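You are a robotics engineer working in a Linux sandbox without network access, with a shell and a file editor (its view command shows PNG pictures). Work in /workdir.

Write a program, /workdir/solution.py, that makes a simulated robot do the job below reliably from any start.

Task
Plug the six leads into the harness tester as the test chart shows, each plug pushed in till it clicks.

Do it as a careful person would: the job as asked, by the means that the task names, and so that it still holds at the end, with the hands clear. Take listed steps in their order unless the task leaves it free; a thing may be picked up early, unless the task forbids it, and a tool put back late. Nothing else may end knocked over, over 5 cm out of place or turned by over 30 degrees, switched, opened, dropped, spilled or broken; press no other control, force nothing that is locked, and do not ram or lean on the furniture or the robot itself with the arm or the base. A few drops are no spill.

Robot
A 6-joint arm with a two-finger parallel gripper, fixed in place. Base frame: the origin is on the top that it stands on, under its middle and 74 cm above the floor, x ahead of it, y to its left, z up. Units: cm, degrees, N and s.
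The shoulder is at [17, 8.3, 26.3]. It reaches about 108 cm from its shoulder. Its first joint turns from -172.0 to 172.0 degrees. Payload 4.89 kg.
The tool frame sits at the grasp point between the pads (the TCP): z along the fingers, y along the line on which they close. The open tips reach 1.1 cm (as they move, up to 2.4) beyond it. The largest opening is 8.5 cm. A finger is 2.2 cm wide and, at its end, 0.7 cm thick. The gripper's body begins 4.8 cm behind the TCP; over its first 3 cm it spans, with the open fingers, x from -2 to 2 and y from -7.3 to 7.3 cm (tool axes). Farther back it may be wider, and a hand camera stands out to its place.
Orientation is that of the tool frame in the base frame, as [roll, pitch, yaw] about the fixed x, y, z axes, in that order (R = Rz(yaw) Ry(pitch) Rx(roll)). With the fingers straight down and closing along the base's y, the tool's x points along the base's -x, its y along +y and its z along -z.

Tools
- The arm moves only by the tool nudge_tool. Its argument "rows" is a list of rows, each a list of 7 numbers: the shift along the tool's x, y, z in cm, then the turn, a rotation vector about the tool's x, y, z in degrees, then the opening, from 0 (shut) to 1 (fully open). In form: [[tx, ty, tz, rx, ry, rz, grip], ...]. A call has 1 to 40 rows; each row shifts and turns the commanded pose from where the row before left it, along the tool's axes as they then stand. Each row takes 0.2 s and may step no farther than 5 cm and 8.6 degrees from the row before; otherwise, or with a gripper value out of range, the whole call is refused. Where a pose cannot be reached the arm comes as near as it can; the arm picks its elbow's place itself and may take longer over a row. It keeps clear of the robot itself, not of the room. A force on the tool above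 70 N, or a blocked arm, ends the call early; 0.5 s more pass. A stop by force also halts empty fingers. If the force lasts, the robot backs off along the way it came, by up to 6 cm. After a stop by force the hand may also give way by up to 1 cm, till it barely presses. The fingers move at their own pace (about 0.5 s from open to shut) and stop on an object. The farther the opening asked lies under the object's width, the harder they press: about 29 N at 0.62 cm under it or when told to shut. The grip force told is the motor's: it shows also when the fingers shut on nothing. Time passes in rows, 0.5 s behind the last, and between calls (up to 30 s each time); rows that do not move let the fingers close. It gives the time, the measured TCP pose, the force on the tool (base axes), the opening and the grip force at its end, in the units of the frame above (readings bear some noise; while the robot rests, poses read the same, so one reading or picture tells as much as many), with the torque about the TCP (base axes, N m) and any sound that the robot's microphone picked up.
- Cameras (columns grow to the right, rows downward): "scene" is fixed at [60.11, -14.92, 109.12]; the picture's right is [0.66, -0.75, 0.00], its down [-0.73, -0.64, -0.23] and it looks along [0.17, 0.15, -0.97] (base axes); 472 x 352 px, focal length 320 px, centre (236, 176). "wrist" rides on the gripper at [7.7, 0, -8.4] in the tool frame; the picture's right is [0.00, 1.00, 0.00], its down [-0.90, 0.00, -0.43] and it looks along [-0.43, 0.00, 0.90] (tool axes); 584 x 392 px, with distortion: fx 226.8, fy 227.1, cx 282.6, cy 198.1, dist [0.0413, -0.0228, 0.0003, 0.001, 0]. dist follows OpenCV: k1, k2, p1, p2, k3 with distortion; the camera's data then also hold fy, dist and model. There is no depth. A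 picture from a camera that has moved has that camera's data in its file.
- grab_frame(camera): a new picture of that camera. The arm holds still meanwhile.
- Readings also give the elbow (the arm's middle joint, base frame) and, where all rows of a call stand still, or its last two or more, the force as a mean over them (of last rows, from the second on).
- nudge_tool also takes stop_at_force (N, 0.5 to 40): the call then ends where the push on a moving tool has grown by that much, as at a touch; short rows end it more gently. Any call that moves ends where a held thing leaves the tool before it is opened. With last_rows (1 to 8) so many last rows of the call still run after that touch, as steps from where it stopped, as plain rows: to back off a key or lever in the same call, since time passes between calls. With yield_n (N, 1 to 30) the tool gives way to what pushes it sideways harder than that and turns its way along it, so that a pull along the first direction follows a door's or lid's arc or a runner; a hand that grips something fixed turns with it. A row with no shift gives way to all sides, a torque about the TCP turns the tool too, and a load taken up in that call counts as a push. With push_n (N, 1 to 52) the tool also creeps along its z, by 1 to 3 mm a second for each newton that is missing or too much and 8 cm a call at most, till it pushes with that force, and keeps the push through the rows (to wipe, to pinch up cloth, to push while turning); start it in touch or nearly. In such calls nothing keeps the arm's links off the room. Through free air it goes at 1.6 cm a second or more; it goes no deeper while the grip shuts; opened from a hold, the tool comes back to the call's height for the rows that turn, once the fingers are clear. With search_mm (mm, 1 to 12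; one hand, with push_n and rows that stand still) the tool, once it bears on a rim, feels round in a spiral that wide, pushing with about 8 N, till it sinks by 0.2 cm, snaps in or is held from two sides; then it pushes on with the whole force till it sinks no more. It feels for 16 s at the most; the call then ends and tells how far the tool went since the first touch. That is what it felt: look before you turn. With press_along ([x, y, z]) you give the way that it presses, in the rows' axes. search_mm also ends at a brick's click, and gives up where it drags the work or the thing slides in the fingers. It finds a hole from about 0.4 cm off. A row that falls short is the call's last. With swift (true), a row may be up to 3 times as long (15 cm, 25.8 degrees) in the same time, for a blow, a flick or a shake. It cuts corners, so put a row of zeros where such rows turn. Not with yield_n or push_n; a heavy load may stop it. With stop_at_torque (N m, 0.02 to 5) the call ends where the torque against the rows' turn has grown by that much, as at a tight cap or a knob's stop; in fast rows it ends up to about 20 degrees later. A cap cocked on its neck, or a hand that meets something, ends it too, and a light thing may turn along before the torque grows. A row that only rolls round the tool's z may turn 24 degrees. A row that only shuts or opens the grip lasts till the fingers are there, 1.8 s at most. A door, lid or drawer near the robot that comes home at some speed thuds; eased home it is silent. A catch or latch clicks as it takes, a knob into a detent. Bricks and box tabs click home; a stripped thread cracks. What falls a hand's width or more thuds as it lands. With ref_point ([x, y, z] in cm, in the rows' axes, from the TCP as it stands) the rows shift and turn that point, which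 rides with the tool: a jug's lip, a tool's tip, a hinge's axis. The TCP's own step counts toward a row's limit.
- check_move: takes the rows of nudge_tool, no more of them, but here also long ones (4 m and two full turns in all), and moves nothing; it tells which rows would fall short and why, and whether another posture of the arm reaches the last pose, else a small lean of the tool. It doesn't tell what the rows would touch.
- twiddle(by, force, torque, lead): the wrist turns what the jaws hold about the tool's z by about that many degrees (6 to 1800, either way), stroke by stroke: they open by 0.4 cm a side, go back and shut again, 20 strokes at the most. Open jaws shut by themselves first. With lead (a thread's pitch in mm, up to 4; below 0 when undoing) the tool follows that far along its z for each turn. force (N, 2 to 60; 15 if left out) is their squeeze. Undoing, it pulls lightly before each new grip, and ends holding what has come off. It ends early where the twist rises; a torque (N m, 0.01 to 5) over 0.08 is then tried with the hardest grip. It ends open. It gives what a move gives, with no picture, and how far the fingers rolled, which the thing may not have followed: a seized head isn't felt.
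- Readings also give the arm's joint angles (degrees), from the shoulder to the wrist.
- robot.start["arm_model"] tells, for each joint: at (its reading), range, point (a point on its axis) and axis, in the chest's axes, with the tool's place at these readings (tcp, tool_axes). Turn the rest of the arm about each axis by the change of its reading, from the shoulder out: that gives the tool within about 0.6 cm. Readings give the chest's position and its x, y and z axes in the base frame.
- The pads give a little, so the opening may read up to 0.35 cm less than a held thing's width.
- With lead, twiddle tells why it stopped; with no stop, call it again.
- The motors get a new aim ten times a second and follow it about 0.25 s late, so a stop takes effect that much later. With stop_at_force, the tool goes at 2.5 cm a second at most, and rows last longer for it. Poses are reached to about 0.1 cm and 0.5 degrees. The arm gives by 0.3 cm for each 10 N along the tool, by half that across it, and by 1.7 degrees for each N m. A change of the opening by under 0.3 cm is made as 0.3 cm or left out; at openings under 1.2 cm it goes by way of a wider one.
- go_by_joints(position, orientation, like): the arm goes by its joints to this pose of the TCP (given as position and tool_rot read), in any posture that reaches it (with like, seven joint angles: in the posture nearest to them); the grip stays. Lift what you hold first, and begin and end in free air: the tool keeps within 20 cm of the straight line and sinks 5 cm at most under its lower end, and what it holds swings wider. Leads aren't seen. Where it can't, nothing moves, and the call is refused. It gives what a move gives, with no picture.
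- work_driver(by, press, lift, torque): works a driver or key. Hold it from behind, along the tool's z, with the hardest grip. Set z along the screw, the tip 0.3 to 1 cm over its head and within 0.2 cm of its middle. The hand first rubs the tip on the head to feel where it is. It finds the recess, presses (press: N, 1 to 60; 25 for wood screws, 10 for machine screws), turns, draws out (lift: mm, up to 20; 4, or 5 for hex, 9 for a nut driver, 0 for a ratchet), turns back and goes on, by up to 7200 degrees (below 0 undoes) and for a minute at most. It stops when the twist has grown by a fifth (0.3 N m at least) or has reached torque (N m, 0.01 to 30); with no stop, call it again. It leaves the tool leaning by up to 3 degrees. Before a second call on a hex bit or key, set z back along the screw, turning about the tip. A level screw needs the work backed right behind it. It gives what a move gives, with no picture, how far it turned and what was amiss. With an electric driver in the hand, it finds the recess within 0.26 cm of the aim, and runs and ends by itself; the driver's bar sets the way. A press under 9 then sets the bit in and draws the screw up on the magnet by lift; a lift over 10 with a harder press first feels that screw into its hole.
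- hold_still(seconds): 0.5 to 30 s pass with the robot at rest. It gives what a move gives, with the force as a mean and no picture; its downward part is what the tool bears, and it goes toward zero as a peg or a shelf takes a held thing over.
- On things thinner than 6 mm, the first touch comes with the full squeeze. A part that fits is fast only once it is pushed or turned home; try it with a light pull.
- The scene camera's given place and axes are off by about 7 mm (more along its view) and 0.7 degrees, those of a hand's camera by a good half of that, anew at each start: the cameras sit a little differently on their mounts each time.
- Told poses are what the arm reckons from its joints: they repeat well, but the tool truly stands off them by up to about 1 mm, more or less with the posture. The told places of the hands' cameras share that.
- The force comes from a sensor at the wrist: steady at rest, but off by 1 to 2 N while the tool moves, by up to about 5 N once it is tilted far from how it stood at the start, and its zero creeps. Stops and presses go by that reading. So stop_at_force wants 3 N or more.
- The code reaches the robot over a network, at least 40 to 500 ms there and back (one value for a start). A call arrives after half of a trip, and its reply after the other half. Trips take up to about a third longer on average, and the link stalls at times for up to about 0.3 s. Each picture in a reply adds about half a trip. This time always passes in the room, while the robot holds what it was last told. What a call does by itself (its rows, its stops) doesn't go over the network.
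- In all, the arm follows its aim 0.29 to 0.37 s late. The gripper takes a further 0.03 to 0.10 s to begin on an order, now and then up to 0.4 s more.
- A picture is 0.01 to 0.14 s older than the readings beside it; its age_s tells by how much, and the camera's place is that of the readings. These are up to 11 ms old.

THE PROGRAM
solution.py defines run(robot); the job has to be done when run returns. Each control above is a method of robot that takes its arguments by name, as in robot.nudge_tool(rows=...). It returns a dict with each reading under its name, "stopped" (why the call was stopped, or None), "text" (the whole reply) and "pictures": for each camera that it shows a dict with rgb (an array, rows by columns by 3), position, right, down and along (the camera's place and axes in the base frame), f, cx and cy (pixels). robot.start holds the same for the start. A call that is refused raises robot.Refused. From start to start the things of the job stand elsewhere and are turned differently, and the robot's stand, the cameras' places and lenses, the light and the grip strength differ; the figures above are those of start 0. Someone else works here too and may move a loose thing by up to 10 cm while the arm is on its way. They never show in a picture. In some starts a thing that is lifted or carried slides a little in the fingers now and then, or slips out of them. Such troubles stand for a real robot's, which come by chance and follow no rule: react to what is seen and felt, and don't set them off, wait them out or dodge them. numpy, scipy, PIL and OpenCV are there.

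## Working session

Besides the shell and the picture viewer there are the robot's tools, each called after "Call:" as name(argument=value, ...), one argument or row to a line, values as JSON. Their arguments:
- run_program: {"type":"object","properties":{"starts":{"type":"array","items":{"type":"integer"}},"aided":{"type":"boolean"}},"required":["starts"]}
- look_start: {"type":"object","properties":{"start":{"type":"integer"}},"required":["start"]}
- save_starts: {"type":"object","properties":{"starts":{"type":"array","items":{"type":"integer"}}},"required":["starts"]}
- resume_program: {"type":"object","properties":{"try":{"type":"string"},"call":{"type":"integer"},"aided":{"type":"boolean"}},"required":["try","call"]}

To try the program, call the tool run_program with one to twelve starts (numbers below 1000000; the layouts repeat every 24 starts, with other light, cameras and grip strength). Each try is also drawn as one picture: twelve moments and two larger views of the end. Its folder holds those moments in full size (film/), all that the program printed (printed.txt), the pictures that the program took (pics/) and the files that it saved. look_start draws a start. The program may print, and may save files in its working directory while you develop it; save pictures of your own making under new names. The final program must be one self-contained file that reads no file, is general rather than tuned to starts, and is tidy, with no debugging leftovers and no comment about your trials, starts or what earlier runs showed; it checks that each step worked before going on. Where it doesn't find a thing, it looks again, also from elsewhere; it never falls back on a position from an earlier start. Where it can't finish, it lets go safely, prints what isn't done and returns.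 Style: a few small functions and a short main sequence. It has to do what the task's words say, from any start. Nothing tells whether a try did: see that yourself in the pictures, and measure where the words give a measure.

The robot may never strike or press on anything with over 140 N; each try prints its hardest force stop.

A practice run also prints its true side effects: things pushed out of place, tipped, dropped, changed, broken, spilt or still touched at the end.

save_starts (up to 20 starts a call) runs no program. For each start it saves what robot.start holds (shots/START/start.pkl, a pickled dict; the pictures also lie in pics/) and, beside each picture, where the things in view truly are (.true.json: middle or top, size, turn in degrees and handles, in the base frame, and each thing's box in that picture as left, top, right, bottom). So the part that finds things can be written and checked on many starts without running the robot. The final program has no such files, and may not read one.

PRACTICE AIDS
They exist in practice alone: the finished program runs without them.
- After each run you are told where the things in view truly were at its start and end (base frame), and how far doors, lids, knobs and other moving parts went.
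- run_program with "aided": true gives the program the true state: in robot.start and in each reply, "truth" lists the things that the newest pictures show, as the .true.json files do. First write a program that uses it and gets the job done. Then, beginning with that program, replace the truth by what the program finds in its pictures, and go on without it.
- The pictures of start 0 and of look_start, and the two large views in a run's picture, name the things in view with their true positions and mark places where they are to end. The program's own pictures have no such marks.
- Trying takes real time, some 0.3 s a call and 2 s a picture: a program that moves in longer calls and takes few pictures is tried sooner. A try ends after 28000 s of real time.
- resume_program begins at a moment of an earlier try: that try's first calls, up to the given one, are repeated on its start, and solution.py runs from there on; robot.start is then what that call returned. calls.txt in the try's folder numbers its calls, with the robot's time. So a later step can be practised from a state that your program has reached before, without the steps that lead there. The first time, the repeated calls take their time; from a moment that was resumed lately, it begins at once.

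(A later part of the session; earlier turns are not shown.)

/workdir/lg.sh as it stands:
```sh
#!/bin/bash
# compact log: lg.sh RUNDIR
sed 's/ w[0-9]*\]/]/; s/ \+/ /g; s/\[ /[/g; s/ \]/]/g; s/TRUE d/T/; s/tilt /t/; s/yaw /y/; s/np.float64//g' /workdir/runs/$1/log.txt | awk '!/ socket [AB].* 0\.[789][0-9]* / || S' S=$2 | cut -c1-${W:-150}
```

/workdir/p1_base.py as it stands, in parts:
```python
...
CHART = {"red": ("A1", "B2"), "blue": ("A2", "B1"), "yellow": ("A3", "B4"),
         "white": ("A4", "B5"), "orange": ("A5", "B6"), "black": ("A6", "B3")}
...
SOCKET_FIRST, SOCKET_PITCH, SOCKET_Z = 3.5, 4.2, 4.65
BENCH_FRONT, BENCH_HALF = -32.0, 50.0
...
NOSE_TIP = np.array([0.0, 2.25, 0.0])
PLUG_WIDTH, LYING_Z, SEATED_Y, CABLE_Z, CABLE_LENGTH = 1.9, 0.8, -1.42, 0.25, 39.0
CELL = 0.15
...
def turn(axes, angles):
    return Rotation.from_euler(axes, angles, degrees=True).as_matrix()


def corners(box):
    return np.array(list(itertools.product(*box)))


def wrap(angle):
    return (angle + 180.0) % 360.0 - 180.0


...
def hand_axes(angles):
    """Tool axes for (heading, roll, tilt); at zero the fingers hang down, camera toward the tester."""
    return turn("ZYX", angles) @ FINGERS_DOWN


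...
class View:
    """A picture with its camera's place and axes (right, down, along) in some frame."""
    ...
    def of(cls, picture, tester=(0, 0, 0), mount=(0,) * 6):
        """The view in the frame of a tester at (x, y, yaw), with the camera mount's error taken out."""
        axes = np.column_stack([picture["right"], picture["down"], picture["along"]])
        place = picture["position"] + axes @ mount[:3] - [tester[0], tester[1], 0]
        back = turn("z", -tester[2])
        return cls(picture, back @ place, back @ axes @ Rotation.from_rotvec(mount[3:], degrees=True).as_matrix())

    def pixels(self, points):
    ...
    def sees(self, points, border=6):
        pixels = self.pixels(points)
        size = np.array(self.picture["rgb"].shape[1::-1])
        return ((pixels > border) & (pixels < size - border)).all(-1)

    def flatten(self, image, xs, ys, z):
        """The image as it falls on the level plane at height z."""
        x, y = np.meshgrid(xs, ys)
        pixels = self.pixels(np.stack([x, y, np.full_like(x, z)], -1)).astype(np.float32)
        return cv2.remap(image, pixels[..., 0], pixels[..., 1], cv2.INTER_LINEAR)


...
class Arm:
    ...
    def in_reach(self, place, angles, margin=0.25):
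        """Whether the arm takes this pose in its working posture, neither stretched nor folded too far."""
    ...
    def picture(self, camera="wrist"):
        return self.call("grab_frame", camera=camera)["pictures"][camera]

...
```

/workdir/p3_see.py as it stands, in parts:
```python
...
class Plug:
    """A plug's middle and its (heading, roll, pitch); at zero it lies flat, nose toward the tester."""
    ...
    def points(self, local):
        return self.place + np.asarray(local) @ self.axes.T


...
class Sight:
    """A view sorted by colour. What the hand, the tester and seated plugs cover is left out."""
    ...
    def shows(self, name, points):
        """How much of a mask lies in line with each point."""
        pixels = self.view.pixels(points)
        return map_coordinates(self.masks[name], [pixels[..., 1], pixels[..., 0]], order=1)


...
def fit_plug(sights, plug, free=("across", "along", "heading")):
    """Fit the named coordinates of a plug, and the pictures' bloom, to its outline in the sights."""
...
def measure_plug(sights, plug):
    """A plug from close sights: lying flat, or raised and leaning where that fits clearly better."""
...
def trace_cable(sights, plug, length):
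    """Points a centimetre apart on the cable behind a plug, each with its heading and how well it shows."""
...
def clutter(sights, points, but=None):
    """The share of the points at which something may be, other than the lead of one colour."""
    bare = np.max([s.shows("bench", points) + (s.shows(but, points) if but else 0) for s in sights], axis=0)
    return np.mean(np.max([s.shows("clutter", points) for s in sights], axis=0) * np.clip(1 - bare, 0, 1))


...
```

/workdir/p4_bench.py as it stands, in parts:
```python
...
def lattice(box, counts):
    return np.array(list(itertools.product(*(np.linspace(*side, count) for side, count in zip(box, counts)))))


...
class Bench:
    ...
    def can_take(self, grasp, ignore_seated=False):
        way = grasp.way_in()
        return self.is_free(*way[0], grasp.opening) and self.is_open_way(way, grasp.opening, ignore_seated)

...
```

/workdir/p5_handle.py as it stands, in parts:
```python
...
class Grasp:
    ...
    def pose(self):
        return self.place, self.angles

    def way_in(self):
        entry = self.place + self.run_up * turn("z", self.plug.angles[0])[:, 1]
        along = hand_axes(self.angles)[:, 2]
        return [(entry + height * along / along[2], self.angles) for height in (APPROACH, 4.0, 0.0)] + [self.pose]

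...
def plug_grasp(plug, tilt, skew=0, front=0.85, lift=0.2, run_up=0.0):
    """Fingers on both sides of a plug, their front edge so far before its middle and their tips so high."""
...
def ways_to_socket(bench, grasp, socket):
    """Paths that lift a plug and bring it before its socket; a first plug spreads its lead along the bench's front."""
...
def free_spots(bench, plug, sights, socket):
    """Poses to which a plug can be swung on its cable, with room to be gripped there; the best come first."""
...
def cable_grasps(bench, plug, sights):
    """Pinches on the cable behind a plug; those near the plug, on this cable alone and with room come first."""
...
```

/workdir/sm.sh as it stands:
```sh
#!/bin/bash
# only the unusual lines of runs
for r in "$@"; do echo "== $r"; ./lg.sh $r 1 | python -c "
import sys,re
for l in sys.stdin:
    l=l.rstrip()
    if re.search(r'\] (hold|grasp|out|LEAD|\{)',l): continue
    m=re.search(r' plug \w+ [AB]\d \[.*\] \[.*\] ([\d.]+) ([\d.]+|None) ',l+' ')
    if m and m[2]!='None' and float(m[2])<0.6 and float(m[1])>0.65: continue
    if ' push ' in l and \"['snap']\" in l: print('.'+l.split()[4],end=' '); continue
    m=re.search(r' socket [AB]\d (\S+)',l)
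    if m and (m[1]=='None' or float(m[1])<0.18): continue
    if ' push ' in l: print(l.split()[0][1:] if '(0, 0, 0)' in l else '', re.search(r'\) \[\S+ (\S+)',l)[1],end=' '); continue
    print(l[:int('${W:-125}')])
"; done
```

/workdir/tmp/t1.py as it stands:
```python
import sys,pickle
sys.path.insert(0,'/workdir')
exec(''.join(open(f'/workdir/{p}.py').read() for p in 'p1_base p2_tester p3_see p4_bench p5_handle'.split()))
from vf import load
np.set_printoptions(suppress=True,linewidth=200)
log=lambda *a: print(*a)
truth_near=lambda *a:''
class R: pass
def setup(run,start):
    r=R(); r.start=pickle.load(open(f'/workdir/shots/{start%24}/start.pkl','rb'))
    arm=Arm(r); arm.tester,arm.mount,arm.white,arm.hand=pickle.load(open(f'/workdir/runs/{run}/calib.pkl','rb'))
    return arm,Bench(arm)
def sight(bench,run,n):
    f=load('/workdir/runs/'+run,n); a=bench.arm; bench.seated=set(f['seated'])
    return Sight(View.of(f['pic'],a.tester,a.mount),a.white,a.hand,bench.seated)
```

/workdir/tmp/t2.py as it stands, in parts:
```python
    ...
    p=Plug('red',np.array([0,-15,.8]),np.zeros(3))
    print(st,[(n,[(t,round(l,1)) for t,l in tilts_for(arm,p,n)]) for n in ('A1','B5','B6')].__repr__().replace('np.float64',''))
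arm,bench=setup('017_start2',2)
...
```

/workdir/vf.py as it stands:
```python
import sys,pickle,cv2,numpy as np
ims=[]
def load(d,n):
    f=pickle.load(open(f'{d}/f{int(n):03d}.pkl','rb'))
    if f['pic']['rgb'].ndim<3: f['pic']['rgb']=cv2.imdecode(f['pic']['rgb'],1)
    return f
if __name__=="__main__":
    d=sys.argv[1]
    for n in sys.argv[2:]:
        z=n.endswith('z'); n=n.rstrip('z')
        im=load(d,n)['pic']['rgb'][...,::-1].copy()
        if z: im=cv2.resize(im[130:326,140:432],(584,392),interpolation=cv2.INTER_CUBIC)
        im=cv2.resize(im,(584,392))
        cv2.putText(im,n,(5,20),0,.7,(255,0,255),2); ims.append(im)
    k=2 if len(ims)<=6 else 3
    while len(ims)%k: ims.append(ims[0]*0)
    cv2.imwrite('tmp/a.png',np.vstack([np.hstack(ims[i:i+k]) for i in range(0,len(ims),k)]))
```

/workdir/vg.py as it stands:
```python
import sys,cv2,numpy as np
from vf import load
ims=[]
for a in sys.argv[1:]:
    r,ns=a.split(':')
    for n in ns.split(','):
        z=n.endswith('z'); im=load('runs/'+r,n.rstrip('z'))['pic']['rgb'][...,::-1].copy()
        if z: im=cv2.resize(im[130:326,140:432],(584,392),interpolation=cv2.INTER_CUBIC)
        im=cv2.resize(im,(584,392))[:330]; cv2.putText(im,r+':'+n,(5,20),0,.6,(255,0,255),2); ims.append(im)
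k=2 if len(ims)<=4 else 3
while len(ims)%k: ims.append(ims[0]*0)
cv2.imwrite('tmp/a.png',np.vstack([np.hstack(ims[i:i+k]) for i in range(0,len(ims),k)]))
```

View /workdir/tmp/a.png

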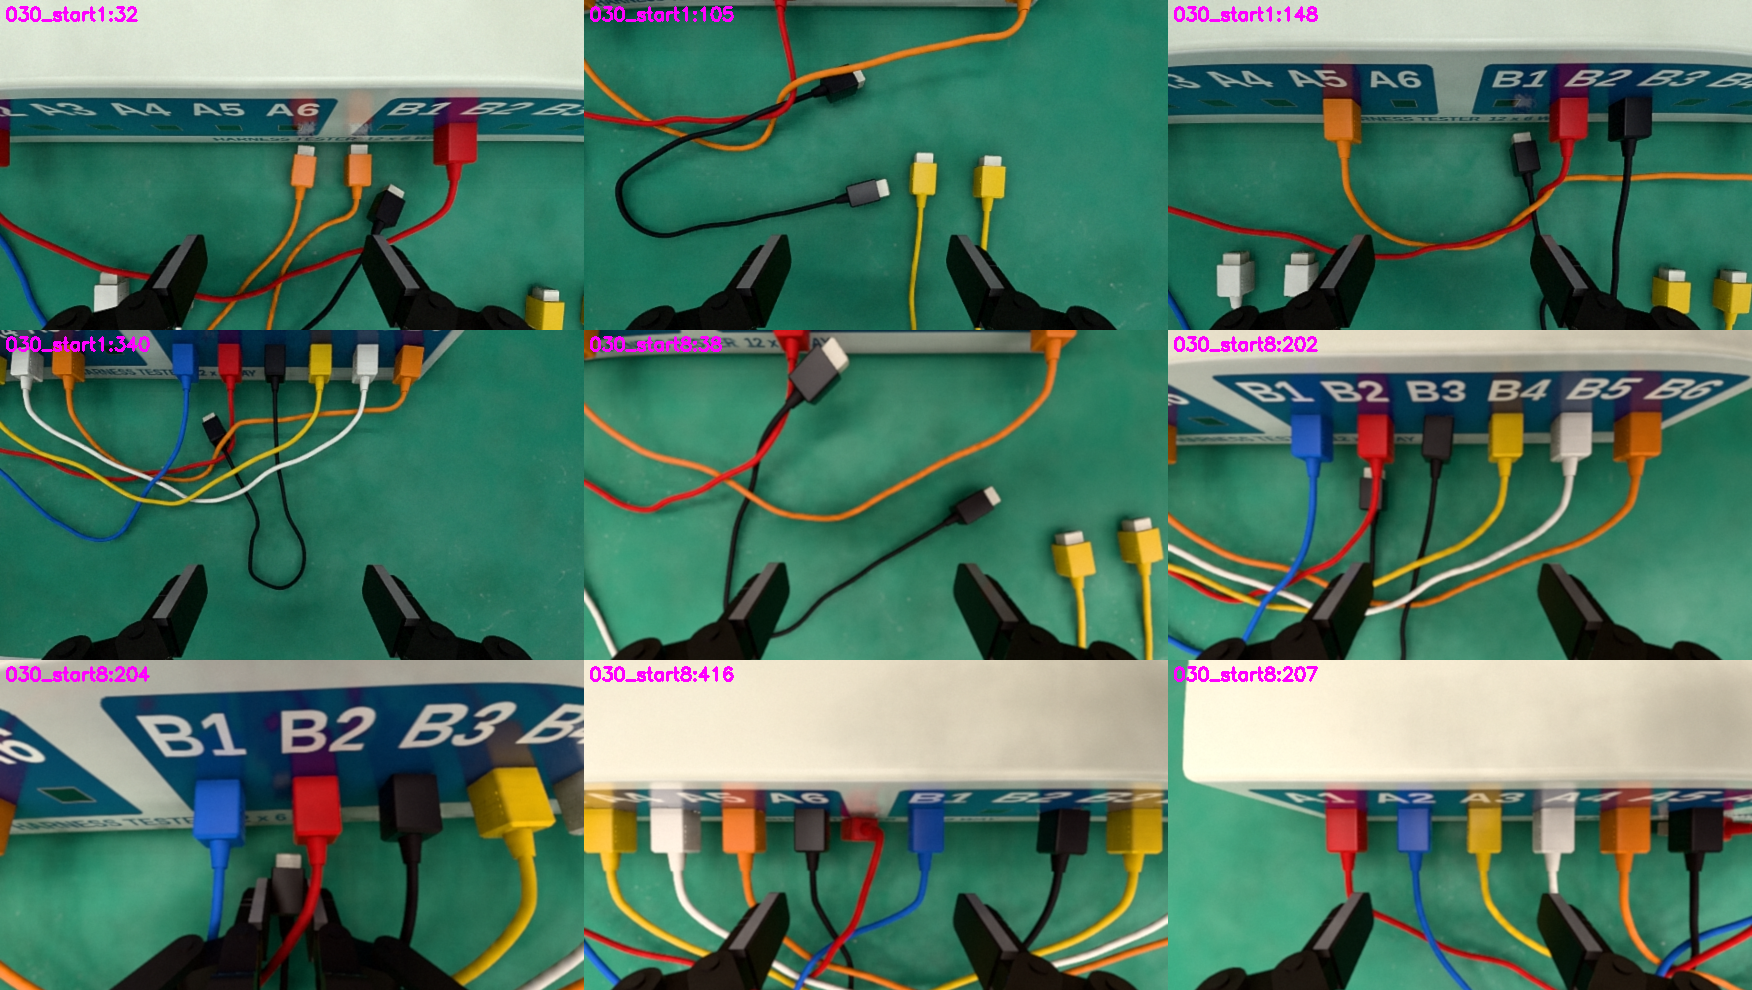

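```bash
cd /workdir && W=118 ./sm.sh 030_start6 030_start10 | sed 's/ T\[.*//; s/ t[0-9]*\]/]/' | grep -v 'pinch\|lay down\| failed ' | awk '{k=$0; sub(/^[^]]*\]/,"",k); k=substr(k,1,22); if(k==p){n++} else {if(n)print "   x"n; n=0; print}; p=k}'
```

```text
== 030_start6
c45 0.09 c47 0.21 c49 0.05 c51 0.1 c53 0.11 .A1 .B2 .B6 c121 0.44 .A5 [c136 f39] plug black A6 [13.52 -2.96 0.8] [-18.3 0. 0.] 0.8 None
[c146 f44] plug black A6 [13.47 -2.98 0.8] [-18.2 0. 0.] 0.81 None
[c156 f49] plug black A6 [13.48 -2.94 0.8] [-18.4 0. 0.] 0.8 None
[c166 f54] plug black A6 [13.5 -2.94 0.8] [-18.4 0. 0.] 0.81 None
.B3 [c200 f66] plug black A6 [13.24 -3.02 0.8] [-29.9 0. 0.] 0.69 None
[c214 f73] plug black A6 [13.28 -2.98 0.8] [-29.4 0. 0.] 0.69 None
[c228 f80] plug black A6 [13.27 -3.03 0.8] [-30.3 0. 0.] 0.69 None
[c242 f87] plug black A6 [13.28 -3.02 0.8] [-29.8 0. 0.] 0.69 None
[c256 f94] plug black A6 [13.26 -3.01 0.8] [-29.6 0. 0.] 0.69 None
[c270 f101] plug black A6 [13.24 -3.01 0.8] [-29.7 0. 0.] 0.69 None
[c284 f108] plug black A6 [13.27 -3.04 0.8] [-29.8 0. 0.] 0.7 None
[c298 f115] plug black A6 [13.25 -3.02 0.8] [-29.7 0. 0.] 0.68 None
.A3 .B4 [c361 f136] plug white B5 [-21.99 -2.67 0.8] [5.4 0. 0.] 0.68 None
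[c365 f138] pull white 0.55 0.23 [-20.8 -14.9 2.5] [5. 0. 5.] lift 0.7 to [-20.8 -15.1 0.8] [5. 0. 0.]
.B5 .A4 c435 0.56  0.55 .B1 .A2 [c488 f176] plug black A6 [13.34 -2.74 0.8] [-35.9 0. 0.] 0.61 None
[c492 f178] pull black 0.92 0.42 [5. -17.5 2.5] [-4. 0. 5.] lift 0.7 to [20.5 -14.1 0.8] [-78. 0. 0.]
[c505 f181] plug black A6 [13.17 -3.8 0.8] [-31.1 0. 0.] 0.75 None
[c509 f183] pull black 0.78 0.34 [4.6 -17.6 2.5] [-23. 0. 5.] lift 0.7 to [20. -16.7 0.8] [-73. 0. 0.]
[c522 f186] plug black A6 [15.28 -6.29 0.8] [-33.4 0. 0.] 0.72 2.05
[c526 f188] pull black 0.69 0.27 [9.6 -17.8 2.5] [3. 0. 5.] lift 0.7 to [20.9 -16. 0.8] [-69. 0. 0.]
[c531 f188] pull stopped p[9.66 -18.28 3.33] a[-2.8 -0.3 5.5] F[-0.5 0.8 1.2]
[c541 f191] plug black A6 [15.27 -6.31 0.8] [-33.1 0. 0.] 0.7 1.75
[c544 f191] TROUBLE the fingers came down on something
[c558 f197] plug black A6 [16.2 -5.93 0.8] [-36.7 0. 0.] 0.61 2.09
[c562 f197] TROUBLE the black plug is not between the fingers
[c593 f211] plug black A6 [16.51 -4.65 0.8] [-25.6 0. -5.6] 0.64 2.0
[c598 f212] TROUBLE the black plug is not in its place between the fingers
[c625 f224] plug black A6 [16.26 -3.87 0.8] [-23. 0. 0.] 0.6 1.75
[c630 f225] TROUBLE the black plug is not in its place between the fingers
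[c651 f234] plug black A6 [15.77 -3.42 0.8] [-18.8 0. 0.] 0.6 None
[c655 f236] pull black 0.76 0.31 [13.4 -18. 2.5] [5. 0. 5.] lift 0.7 to [26. -12.2 0.8] [-61. 0. 0.]
[c660 f236] pull stopped p[13.85 -19. 3.3] a[-9.1 0.1 5.5] F[-1.2 2. 0.7]
[c708 f258] plug black A6 [15.58 -4.54 0.88] [-20.1 0. -8.5] 0.66 1.66
[c712 f260] pull black 0.76 0.26 [13.2 -17.3 2.5] [12. 0. 5.] lift 0.7 to [24.7 -15.9 0.8] [-62. 0. 0.]
[c717 f260] pull stopped p[13.44 -18.08 3.24] a[5.9 0. 5.8] F[-0.4 2.7 0.8]
[c745 f272] plug black A6 [15.54 -4.93 0.8] [-18.3 0. -5.] 0.62 1.6
[c749 f274] pull black 0.71 0.25 [13.2 -16.7 2.5] [14. 0. 5.] lift 0.7 to [20.3 -14.4 0.8] [-46. 0. 0.]
[c754 f274] pull stopped p[13.23 -17.49 3.28] a[9.9 -0.2 5.4] F[-0.1 2.2 0.8]
[c782 f286] plug black A6 [15.55 -5.1 0.8] [-18.3 0. 0.] 0.58 1.86
[c786 f288] pull black 0.7 0.29 [9.5 -17.9 2.5] [-34. 0. 5.] lift 0.7 to [20.3 -14.6 0.8] [-46. 0. 0.]
.A6 [c826 f299] socket B3 0.2
[c830 f300] SEATED 12 []
== 030_start10
.A1 .B2 .A6 .B3 [c120 f39] plug white B5 [-20.11 -11.85 0.8] [-10.9 0. 0.] 0.86 1.35
[c124 f41] pull white 0.24 0.1 [-21. -17.1 2.5] [-7. 0. 5.] lift 0.7 to [-23. -13.8 0.8] [-1. 0. 0.]
[c141 f46] plug white B5 [-22.94 -13.71 0.8] [1.5 0. 0.] 0.7 0.7
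[c145 f46] TROUBLE the fingers ran into something
[c165 f55] plug white B5 [-22.86 -13.62 0.8] [4.4 0. 0.] 0.72 0.61
[c169 f55] TROUBLE the fingers ran into something
.B5 .A4 [c240 f77] TROUBLE the orange plug is not between the fingers
.B6 .A5 .B1 [c339 f104] ['heard: pop']
[c339 f104] caught p[-19.29 -10.12 9.72] a[15.1 0.6 22.3] F[2.5 -0.9 -0.6]
.A2 [c389 f127] plug red A1 [-26.3 -1.59 0.8] [56.1 -30.9 -9.] 0.51 None
   x1
[c445 f155] plug red A1 [-26.31 -1.61 0.8] [52.8 -32.4 -5.6] 0.53 None
[c449 f157] pull red 1.02 0.62 [-9.1 -11.8 2.7] [73. 0. 25.] lift 0.7 to [-25.4 -8.6 0.8] [72. 0. 0.]
[c462 f160] plug red A1 [-23.4 -2.98 1.79] [39.6 -0. -29.3] 0.75 None
[c472 f165] plug red A1 [-23.41 -2.99 1.84] [40.4 -0. -31.1] 0.78 None
[c482 f170] plug red A1 [-23.39 -3. 1.89] [40.4 -0. -31.2] 0.78 None
   x1
[c502 f180] plug red A1 [-23.43 -2.99 1.84] [40.2 -0. -31.4] 0.79 None
.A3 c553 0.36  0.35  0.26 c557 0.19 c559 -0.13 c561 0.03 c563 -0.11 .B4 [c611 f217] plug red A1 [-24.67 -1.92 1.32] [39.6 -28.3 -3.8] 0.51 2.14
[c621 f220] stopped: stopped in row 3: the held thing left the tool; the commanded pose is now the measured one
[c623 f220] TROUBLE the red plug lies on its side or edge
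[c652 f234] plug red A1 [-24.3 -2.42 1.64] [38.8 -17.2 -20.1] 0.76 None
[c656 f236] pull red 2.02 1.57 [-8.1 -11.8 2.5] [100. 0. 5.] lift 0.7 to [-26.6 -7.5 0.8] [58. 0. 0.]
[c688 f248] plug red A1 [-24.28 -2.49 1.66] [38.5 -17.3 -20.7] 0.77 None
   x1
[c720 f264] pull red 1.94 1.5 [-8.3 -12. 2.5] [-81. 0. 5.] lift 0.7 to [-26.7 -7.5 0.8] [58. 0. 0.]
[c752 f276] plug red A1 [-24.81 -2.44 1.44] [34.9 -17.6 -15.9] 0.79 1.76
c763 0.14 c765 -0.08 c767 0.19 c769 0.04 c771 0.04 [c773 f278] stopped: stopped in row 14: the held thing left the tool; the commanded pose is now the measured one
[c776 f278] TROUBLE the plug gave way in the fingers at A1
[c805 f292] plug red A1 [-25.09 -2.77 1.28] [32.7 -0. -12.9] 0.87 None
.A1 [c862 f315] SEATED 12 []
```

```bash
cd /workdir && cat > ms.sh <<'E'
#!/bin/bash
# insertions that needed more than one push: plug, grasp, holds
for r in "$@"; do W=200 ./lg.sh $r 1 | python -c "
import sys,re
blk=[];n=0
def flush():
    if n>=int('${N:-3}'):
        print('$r',n,'pushes');[print('   ',re.sub(r' t\d+\]',']',b)[:130]) for b in blk]
for l in sys.stdin:
    l=l.rstrip()
    if re.search(r'\] plug ',l): flush(); blk=[l]; n=0
    elif re.search(r'\] (grasp|hold|regrip) ',l): blk.append(l)
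    elif ' push ' in l: n+=1
flush()"; done
E
chmod +x ms.sh; N=5 ./ms.sh 030_start{1,2,3,4,8}
```

```text
030_start1 6 pushes
    [c902 f343] plug black A6 [9.92 -14.4 0.8] [54.3 0. 0.] 0.78 0.0 T[-0.09 -0.03 0.] y54 t90 z [0.0, 1.6]
    [c906 f343] grasp [54.3 0. 22.] 2.75 run-up 0 0.0 1.87
    [c907 f344] hold 1.87 slid 0.03 0.64 T[-0.09 0.12 -0.11] y54 t90 z [0.0, 1.6]
    [c913 f345] hold 1.87 slid 0.11 0.71 T[-0. 0.1 -0.09] y-0 t90 z [4.9, 6.5]
030_start2 5 pushes
    [c140 f48] plug orange B6 [-2.48 -14.35 0.8] [-29.6 0. 0.] 0.86 0.73 T[-0.09 -0.12 0.] y-30 t90 z [0.0, 1.6]
    [c144 f48] grasp [-29.6 0. 47.] 2.75 run-up 0 0.73 1.92
    [c145 f49] hold 1.92 slid 0.71 0.7 T[0.21 0.57 0.24] y-23 t106 z [-0.3, 2.5]
    [c152 f50] hold 1.92 slid 0.03 0.72 T[-0.08 -0.05 0.22] y1 t105 z [4.8, 7.7]
030_start3 7 pushes
    [c201 f60] plug black B3 [20.68 -9.43 0.87] [-55.4 15.7 4.7] 0.86 0.32
    [c205 f60] grasp [-55.4 15.7 51.7] 2.75 run-up 0 0.32 2.05
    [c206 f61] hold 2.05 slid -0.11 0.75
    [c211 f62] hold 1.95 slid -0.08 0.75
030_start4 7 pushes
    [c33 f13] plug red A1 [2.25 -15.11 0.8] [34.6 0. 0.] 0.84 0.52 T[0.14 0.03 0.] y35 t90 z [0.0, 1.6]
    [c37 f13] grasp [34.6 0. 47.] 2.75 run-up 0 0.52 1.91
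    [c38 f14] hold 1.91 slid 0.61 0.77 T[-0.25 0.5 0.15] y32 t96 z [-0.1, 1.9]
    [c43 f15] hold 1.91 slid 0.03 0.7 T[-0.01 -0.06 0.17] y2 t97 z [4.8, 7.0]
030_start4 13 pushes
    [c322 f91] plug blue B1 [-28.97 -6.11 0.8] [-31.1 0. 0.] 0.89 0.48 T[0.14 -0. 0.] y-31 t90 z [0.0, 1.6]
    [c326 f91] grasp [-17.1 0. 47.] 3.31 run-up 0 0.48 2.05
    [c327 f92] hold 2.05 slid -0.01 0.57 T[0.21 0.07 -0.05] y-32 t91 z [0.0, 1.6]
    [c332 f93] hold 2.05 slid 0.02 0.59 T[0.13 0.15 0.01] y-15 t91 z [4.9, 6.6]
030_start8 6 pushes
    [c78 f26] plug red A1 [6.24 -6.97 0.8] [24.6 0. 0.] 0.84 0.46 T[-0.12 -0.06 0.] y25 t90 z [0.0, 1.6]
    [c82 f26] grasp [10.6 0. 47.] 3.31 run-up 0 0.46 1.96
    [c83 f27] hold 1.96 slid 0.07 0.62 T[0.03 0.29 -0.03] y7 t90 z [0.0, 1.7]
    [c91 f28] hold 1.92 slid 0.19 0.71 T[0.03 0.23 0.05] y-2 t89 z [4.9, 6.6]
030_start8 6 pushes
    [c111 f31] plug red B2 [10.7 -2.79 0.8] [-38.5 0. 0.] 0.83 0.42 T[-0.12 -0.07 0.] y-39 t90 z [0.0, 1.6]
    [c115 f31] grasp [-24.5 0. 40.] 3.31 run-up 0 0.42 1.92
    [c116 f32] hold 1.92 slid 0.06 0.77 T[0.03 -0.03 0.04] y-24 t90 z [0.0, 1.7]
    [c120 f33] hold 1.92 slid -0.0 0.77 T[0.07 -0.07 0.03] y-1 t89 z [5.1, 6.8]
```

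```bash
cd /workdir && grep -h '{' runs/030_start{6,1,8}/log.txt | grep "'red'" | grep "'orange'" | cut -c1-330 | sed "s/'//g"; cat > tmp/t9.py <<'E'
exec(open('/workdir/tmp/t1.py').read())
run='030_start6'; arm,b=setup(run,6); S=[sight(b,run,n) for n in (38,39)]; W=[sight(b,run,n) for n in (40,41)]
plug=measure_plug(S,Plug('black',np.array([13.5,-3,.8]),np.array([-18,0,0.]))); print(plug,b.seated)
for tilt in (22,32,40,47,55):
  for front in (.85,.3):
    g=plug_grasp(plug,tilt,front=front); print(tilt,front,b.can_take(g),b.can_take(g,True),arm.in_reach(*g.pose),len(list(ways_to_socket(b,g,'A6'))),end=' | ')
print()
print([(p.round(1)[:2],round(s,2)) for p,h,s in trace_cable(S+W,plug,18)])
print([(g.place.round(1),g.angles.round(),round(g.cost,2)) for g in itertools.islice(cable_grasps(b,plug,S+W),6)])
print([(round(c,2),s.place.round(1)[:2]) for c,s in itertools.islice(free_spots(b,plug,S+W,'A6'),16)])
E
python tmp/t9.py | sed 's/np.float64//g; s/array//g; s/  */ /g'; python vg.py 030_start6:38,40 030_start10:102,104
```

```text
[c27 f10 t32 w47] {red: ([(1, -9, -25), (7, -12, -25)],), blue: ([(-37, -14, 18), (-31, -12, 18)],), yellow: ([(32, -12, -20), (27, -10, -21)],), white: ([(-28, -3, 6), (-22, -3, 5)],), orange: ([(-12, -6, -2), (-7, -6, -1)],), black: ([(19, -5, -17), (13, -3, -16)],)}
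[c82 f23 t150 w179] {blue: ([(-31, -12, 18), (-37, -14, 18)],), yellow: ([(32, -12, -21), (27, -10, -20)],), white: ([(-28, -3, 5), (-22, -3, 6)], red), orange: ([(-7, -6, -2), (-13, -6, -1)], red), black: ([(19, -5, -17), (13, -3, -15)],)}
[c130 f36 t276 w300] {blue: ([(-31, -12, 18), (-37, -14, 18)],), yellow: ([(33, -12, -21), (27, -10, -21)],), white: ([(-28, -3, 5), (-22, -3, 5)], red), black: ([(19, -5, -16), (14, -3, -20)], orange)}
[c27 f10 t34 w39] {red: ([(3, -10, 6), (8, -9, 5)],), blue: ([(-37, -5, 26), (-32, -2, 26)],), yellow: ([(18, -15, -2), (24, -15, -3)],), white: ([(-13, -13, 0), (-18, -13, -1)],), orange: ([(-3, -4, 18), (3, -2, 16)],), black: ([(13, -16, 5), (8, -17, 1)],)}
[c91 f29 t154 w184] {blue: ([(-37, -5, 26), (-32, -2, 26)],), yellow: ([(18, -15, -3), (24, -15, -4)],), white: ([(-18, -13, -1), (-13, -13, -1)],), orange: ([(2, -3, -1), (-2, -3, -7)], red), black: ([(13, -16, -54), (5, -6, -32)],)}
[c27 f10 t31 w43] {red: ([(6, -7, 4), (12, -6, 4)],), blue: ([(-38, 3, 18)],), yellow: ([(35, -16, 11), (29, -17, 11)],), white: ([(-14, -16, 20), (-20, -18, 21)], orange), orange: ([(-2, -5, -22), (-7, -3, -23)], white), black: ([(21, -13, -26), (18, -10, -31)], red)}
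[c72 f23 t126 w158] {red: ([(10, -5, 21), (6, -7, 23)], orange), blue: ([(-39, 3, 18)],), yellow: ([(35, -16, 11), (29, -17, 11)],), white: ([(-14, -16, 29), (-20, -18, 20)],), black: ([(22, -13, -23), (19, -9, -29)], red, orange)}
[c478 f166 t904 w890] {black: ([(7, -3, -48)], white, red, orange, blue)}
Plug(colour='black', place=([13.51848263, -2.96470106, 0.8 ]), angles=([-18.31987411, 0. , 0. ]), match=(0.803735805631971)) {'A1', 'B2', 'A5', 'B6'}
22 0.85 False True True 1 | 22 0.3 False True True 1 | 32 0.85 False True True 1 | 32 0.3 False True True 1 | 40 0.85 False True True 1 | 40 0.3 False True True 1 | 47 0.85 False True True 1 | 47 0.3 False True True 1 | 55 0.85 False True True 1 | 55 0.3 False True True 1 | 
[(([12.5, -6. ]), np.float32(0.72)), (([12.2, -7. ]), np.float32(0.8)), (([11.9, -7.9]), np.float32(0.9)), (([11.6, -8.9]), np.float32(0.94)), (([11.3, -9.8]), np.float32(0.92)), (([ 11. , -10.8]), np.float32(0.93)), (([ 10.7, -11.7]), np.float32(0.93)), (([ 10.3, -12.6]), np.float32(0.95)), (([ 9.8, -13.5]), np.float32(0.48)), (([ 9.4, -14.4]), np.float32(0.69)), (([ 9. , -15.3]), np.float32(0.93)), (([ 8.7, -16.3]), np.float32(0.92)), (([ 8.4, -17.2]), np.float32(0.91)), (([ 8.3, -18.2]), np.float32(0.9)), (([ 8.2, -19.2]), np.float32(0.95)), (([ 8. , -20.2]), np.float32(0.9)), (([ 8. , -21.2]), np.float32(0.97)), (([ 8.1, -22.2]), np.float32(0.85))]
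[(([12. , -7.6, 2.7]), ([-18., 0., 25.]), (0.1)), (([11.7, -8.5, 2.7]), ([-18., 0., 25.]), (0.17)), (([11.4, -9.5, 2.7]), ([-18., 0., 25.]), (0.21)), (([11.6, -8.7, 2.5]), ([162., 0., 5.]), (0.22)), (([11.5, -9. , 2.5]), ([-18., 0., 45.]), (0.22)), (([11.8, -8.1, 2.5]), ([-18., 0., 45.]), (0.24))]
[((0.35), ([ 4.9, -21.2])), ((0.38), ([ 2.5, -20.4])), ((0.38), ([ 13.6, -18.8])), ((0.38), ([ 8. , -19.6])), ((0.39), ([ 0.1, -19.6])), ((0.39), ([ 19.1, -18. ])), ((0.4), ([ 5.6, -18.8])), ((0.4), ([ 7.2, -22. ])), ((0.41), ([ 16.7, -17.2])), ((0.42), ([ 10.4, -20.4])), ((0.42), ([ 9.6, -22.7])), ((0.44), ([ 19.9, -15.6])), ((0.45), ([ 15.1, -21.9])), ((0.45), ([ 15.9, -19.6])), ((0.46), ([ 12.8, -21.1])), ((0.47), ([ 18.3, -20.3]))]
```

View /workdir/tmp/a.png

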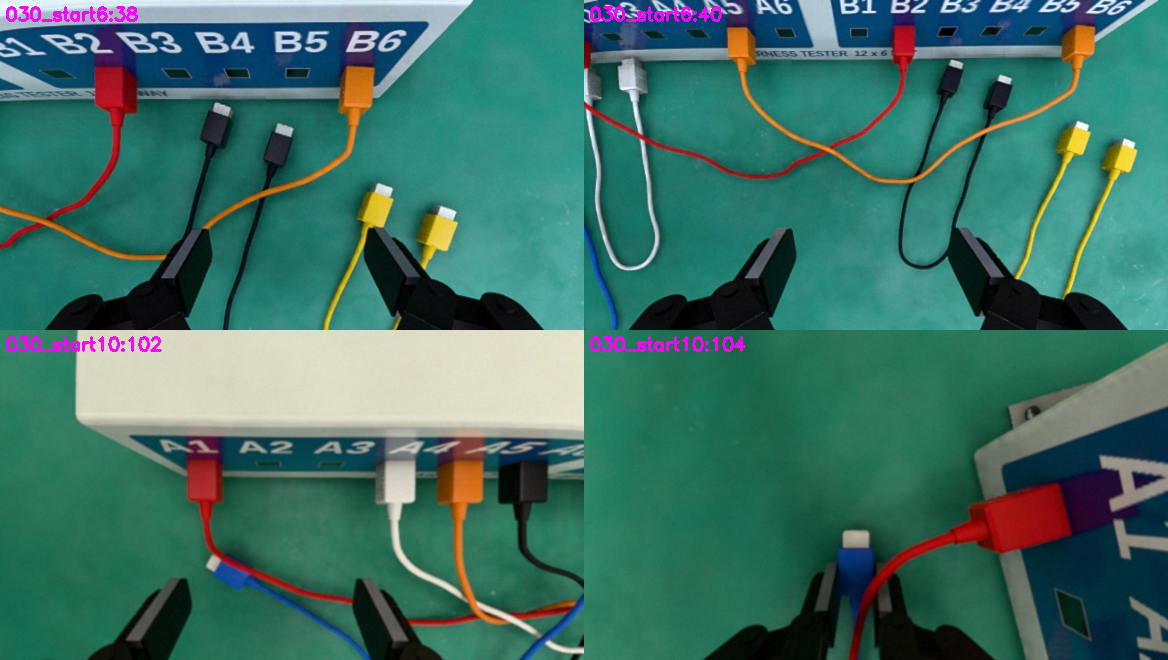

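```bash
cd /workdir
cat > tmp/t9.py <<'E'
exec(open('/workdir/tmp/t1.py').read())
import glob
# finger outline
f=load('/workdir/runs/030_start10',104); arm,b=setup('030_start10',10); arm.reply=f['reply']; v=View.of(f['pic'],arm.tester,arm.mount)
p,a=arm.pose(); ax=hand_axes(a); dark=f['pic']['rgb'].max(2)<45
for x in (1.1,1.9):
  out=[]
  for z in (1,0,-1,-2,-3,-4,-5):
    ys=np.arange(0,8,.05); pts=p+np.stack([0*ys+x,-ys,0*ys+z],-1)@ax.T; px=v.pixels(pts).round().astype(int); ok=v.sees(pts,0)
    d=ys[ok][dark[px[ok,1],px[ok,0]]]; out.append((z,round(d.max(),1) if len(d) else None))
  print(x,out)
# hold fits
rows=[]
for st in (0,2,4,5,7,8,9):
    run=f'030_start{st}'; arm,b=setup(run,st); col=None
    for l in open(f'runs/{run}/log.txt'):
        m=re.search(r'\] plug (\w+) ',l); col=m[1] if m else col
        m=re.search(r' f(\d+) .*\] hold (\S+) slid (\S+) .*TRUE d\[(.*?)\] yaw (\S+) tilt (\S+) z \[(\S+),',l)
        if not m or float(m[7])<3: continue
        f=load('runs/'+run,m[1]); t=arm.tester; arm.reply=f['reply']; hp,ha=arm.pose()
        c=min((turn('z',-t[2])@(np.array(x['centre'])-[t[0],t[1],0]) for x in f['truth'] if x['name']==col+' plug'),key=lambda c:np.linalg.norm(c-hp))
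        plug=Plug(col,c-np.array(m[4].split(),float),np.array([ha[0],0,0]))
        view=View.of(f['pic'],arm.tester,arm.mount); window=np.zeros(view.picture["rgb"].shape[:2],np.uint8)
        for box in (((-0.8, 0.8), (-2.6, 1.6), (0.6, 0.8)), ((-1.6, 1.6), (1.5, 3.4), (0.6, 0.8))):
            cv2.fillConvexPoly(window, cv2.convexHull(view.pixels(plug.points(corners(box))).round().astype(np.int32)), 1)
        S=Sight(view,arm.white,window==0)
        f2=fit_plug([S],plug,("along","heading")); f3=fit_plug([S],plug,("along","across","heading"))
        tn=Plug(col,c,np.array([float(m[5]),0,0])).points(NOSE_TIP)[0]
        rows.append((st,float(m[2]),wrap(float(m[5])-ha[0]),f2.angles[0]-ha[0],f3.angles[0]-ha[0],tn-plug.points(NOSE_TIP)[0],tn-f2.points(NOSE_TIP)[0],tn-f3.points(NOSE_TIP)[0]))
R_=np.array(rows); print(len(R_)); print('yaw err sd: none',R_[:,2].std().round(2),'f2',(R_[:,2]-R_[:,3]).std().round(2),'f3',(R_[:,2]-R_[:,4]).std().round(2))
print('nose x mean',R_[:,5:].mean(0).round(3),'sd',R_[:,5:].std(0).round(3))
print(R_[(abs(R_[:,2:5]).max(1)>2.5)].round(2))
for st in (0,2,4,5,7,8,9): print(st,R_[R_[:,0]==st][:,5:].mean(0).round(2),end=' ')
E
python tmp/t9.py | sed 's/np.float64//g; s/array//g; s/  */ /g'
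```

```text
1.1 [(1, (2.0)), (0, (2.1)), (-1, (2.1)), (-2, (2.3)), (-3, (4.4)), (-4, (5.0)), (-5, (5.6))]
1.9 [(1, None), (0, (1.6)), (-1, (1.8)), (-2, (1.8)), (-3, (3.5)), (-4, (4.0)), (-5, (4.6))]
78
yaw err sd: none 1.97 f2 1.35 f3 0.4
nose x mean [ 0.021 0.024 -0.013] sd [0.1 0.068 0.095]
[[ 2. 1.92 6.05 5.27 5.78 -0.32 -0.11 -0.07]
 [ 4. 2.05 -14.75 -12.69 -14.29 0.7 0.21 0.08]
 [ 5. 1.95 -3.89 -6.38 -3.96 0.2 -0.05 0.14]
 [ 5. 1.89 -0.39 -3.57 0.01 0.04 -0.11 0.18]
 [ 5. 1.89 0.07 -2.74 -0.13 -0.01 -0.12 0.11]
 [ 8. 1.92 -2.53 0.13 -2.02 0.13 0.14 -0.07]
 [ 9. 1.92 0.92 3.47 1.15 -0.08 0.06 -0.14]
 [ 9. 1.92 1.29 2.73 0.58 -0.02 0.09 -0.13]]
0 [-0.01 0.01 -0.07] 2 [-0.01 0.02 -0.05] 4 [ 0.06 -0.01 0.1 ] 5 [ 0.03 -0.05 0.14] 7 [ 0.06 0.1 -0.01] 8 [ 0.02 0.07 -0.07] 9 [-0.01 0.03 -0.12] 
```

```bash
cd /workdir && cat >> p3_see.py <<'E'

def other_leads(sights, points, colour):
    """The share of the points at which all sights show the same lead of another colour."""
    return np.max([np.min([s.shows(other, points) for s in sights], axis=0) for other in CHART if other != colour], axis=0).mean()


@functools.lru_cache
def cable_stencil(heading):
    """Weights for a lead's colour that add up to 1 over a piece of cable with this heading."""
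    x, y = np.moveaxis(abs(np.stack(np.meshgrid(*[np.arange(-10, 11) * CELL] * 2), -1) @ turn("z", heading)[:2, :2]), -1, 0)
    line, flanks = (x < 0.16) & (y < 1.2), (x > 0.55) & (x < 0.85) & (y < 1.2)
    return np.float32(line / line.sum() - flanks / flanks.sum())


def cable_pieces(sights, colour):
    """Points about a centimetre apart at which the sights agree on a lead's cable, each with the cable's heading."""
    xs, ys = np.arange(-BENCH_HALF, BENCH_HALF, CELL), np.arange(BENCH_FRONT, 3, CELL)
    finds = []
    for z in np.arange(CABLE_Z, SOCKET_Z, 0.7):
        own, shown = (sum(s.view.flatten(s.masks[name], xs, ys, z) for s in sights) for name in (colour, "shown"))
        for heading in range(0, 180, 12):
            scores = cv2.filter2D(own / np.maximum(shown, 2), -1, cable_stencil(heading)) - 0.03 * z
            finds += [(scores[row, column], xs[column], ys[row], z, heading) for row, column in np.argwhere(scores > 0.55)]
    finds, pieces = np.array(sorted(finds)).reshape(-1, 5), []
    while len(finds):
        pieces.append((finds[-1, 1:4], finds[-1, 4]))
        finds = finds[np.linalg.norm(finds[:, 1:3] - finds[-1, 1:3], axis=1) > 0.9]
    return pieces
E
cat > tmp/t9.py <<'E'
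exec(open('/workdir/tmp/t1.py').read())
import time
vals=[]
for st in range(12):
    run=f'030_start{st}'; arm,b=setup(run,st); L=open(f'runs/{run}/log.txt').read().split('\n')
    for l,l2 in zip(L,L[1:]):
        m=re.search(r' f(\d+) .*\] plug (\w+) (\w+) \[(.*?)\] \[(.*?)\]',l); g=re.search(r'\] grasp \[(.*?)\] (\S+) run-up (\S+)',l2)
        if not(m and g): continue
        plug=Plug(m[2],np.array(m[4].split(),float),np.array(m[5].split(),float)); ga=np.array(g[1].split(),float)
        S=[sight(b,run,int(m[1])-k) for k in (1,0)]
        G=plug_grasp(plug,ga[2]-plug.angles[2],round(wrap(ga[0]-plug.angles[0])),run_up=float(g[3])); 
        pts=G.way_in()[2][0]+lattice(((-1.3,1.0),(-1.0,1.0),(-2.4,1.0)),(8,9,9))@hand_axes(G.angles).T
        vals.append((st,int(m[1]),m[2],round(float(other_leads(S,pts,m[2])),3),round(float(clutter(S,pts,m[2])),3),g[3]))
print(len(vals)); print([v for v in vals if v[3]>0.012])
ims=[]
for run,st,fs,col in (('030_start8',8,(38,39,40,41),'black'),('030_start8',8,(410,411,412,413),'red'),('030_start10',10,(159,160,161,162),'red'),('030_start6',6,(135,136,137,138),'white')):
    arm,b=setup(run,st); S=[sight(b,run,n) for n in fs]; t=time.time(); P=cable_pieces(S,col); print(len(P),round(time.time()-t,2),end='; ')
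    v=S[2].view; im=v.picture['rgb'][...,::-1].copy()
    for p,h in P:
        d=turn('z',h)[:,1]*.3; a,c=v.pixels(np.array([p-d,p+d])).astype(int); cv2.line(im,tuple(a),tuple(c),(255,int(p[2]*55),255),2)
    ims.append(im[:330])
cv2.imwrite('tmp/a.png',np.vstack([np.hstack(ims[:2]),np.hstack(ims[2:])]))
E
python tmp/t9.py | sed "s/np.float64//g; s/array//g; s/  */ /g; s/'//g"
```

```text
164
[(0, 26, orange, 0.067, 0.073, 4), (0, 39, black, 0.031, 0.03, 4), (1, 76, orange, 0.013, 0.02, 0), (1, 140, black, 0.081, 0.125, 0), (1, 272, yellow, 0.016, 0.017, 0), (2, 48, orange, 0.031, 0.035, 0), (4, 13, red, 0.04, 0.042, 0), (4, 31, black, 0.013, 0.015, 0), (5, 13, red, 0.031, 0.036, 4), (6, 59, black, 0.019, 0.017, 2), (6, 197, black, 0.062, 0.095, 0), (6, 211, black, 0.075, 0.159, 0), (6, 224, black, 0.067, 0.136, 0), (8, 31, red, 0.013, 0.022, 0), (8, 203, black, 0.058, 0.062, 0), (10, 84, orange, 0.016, 0.023, 2), (10, 103, blue, 0.03, 0.059, 0)]
34 1.9; 15 1.55; 28 1.5; 41 1.95; 
```

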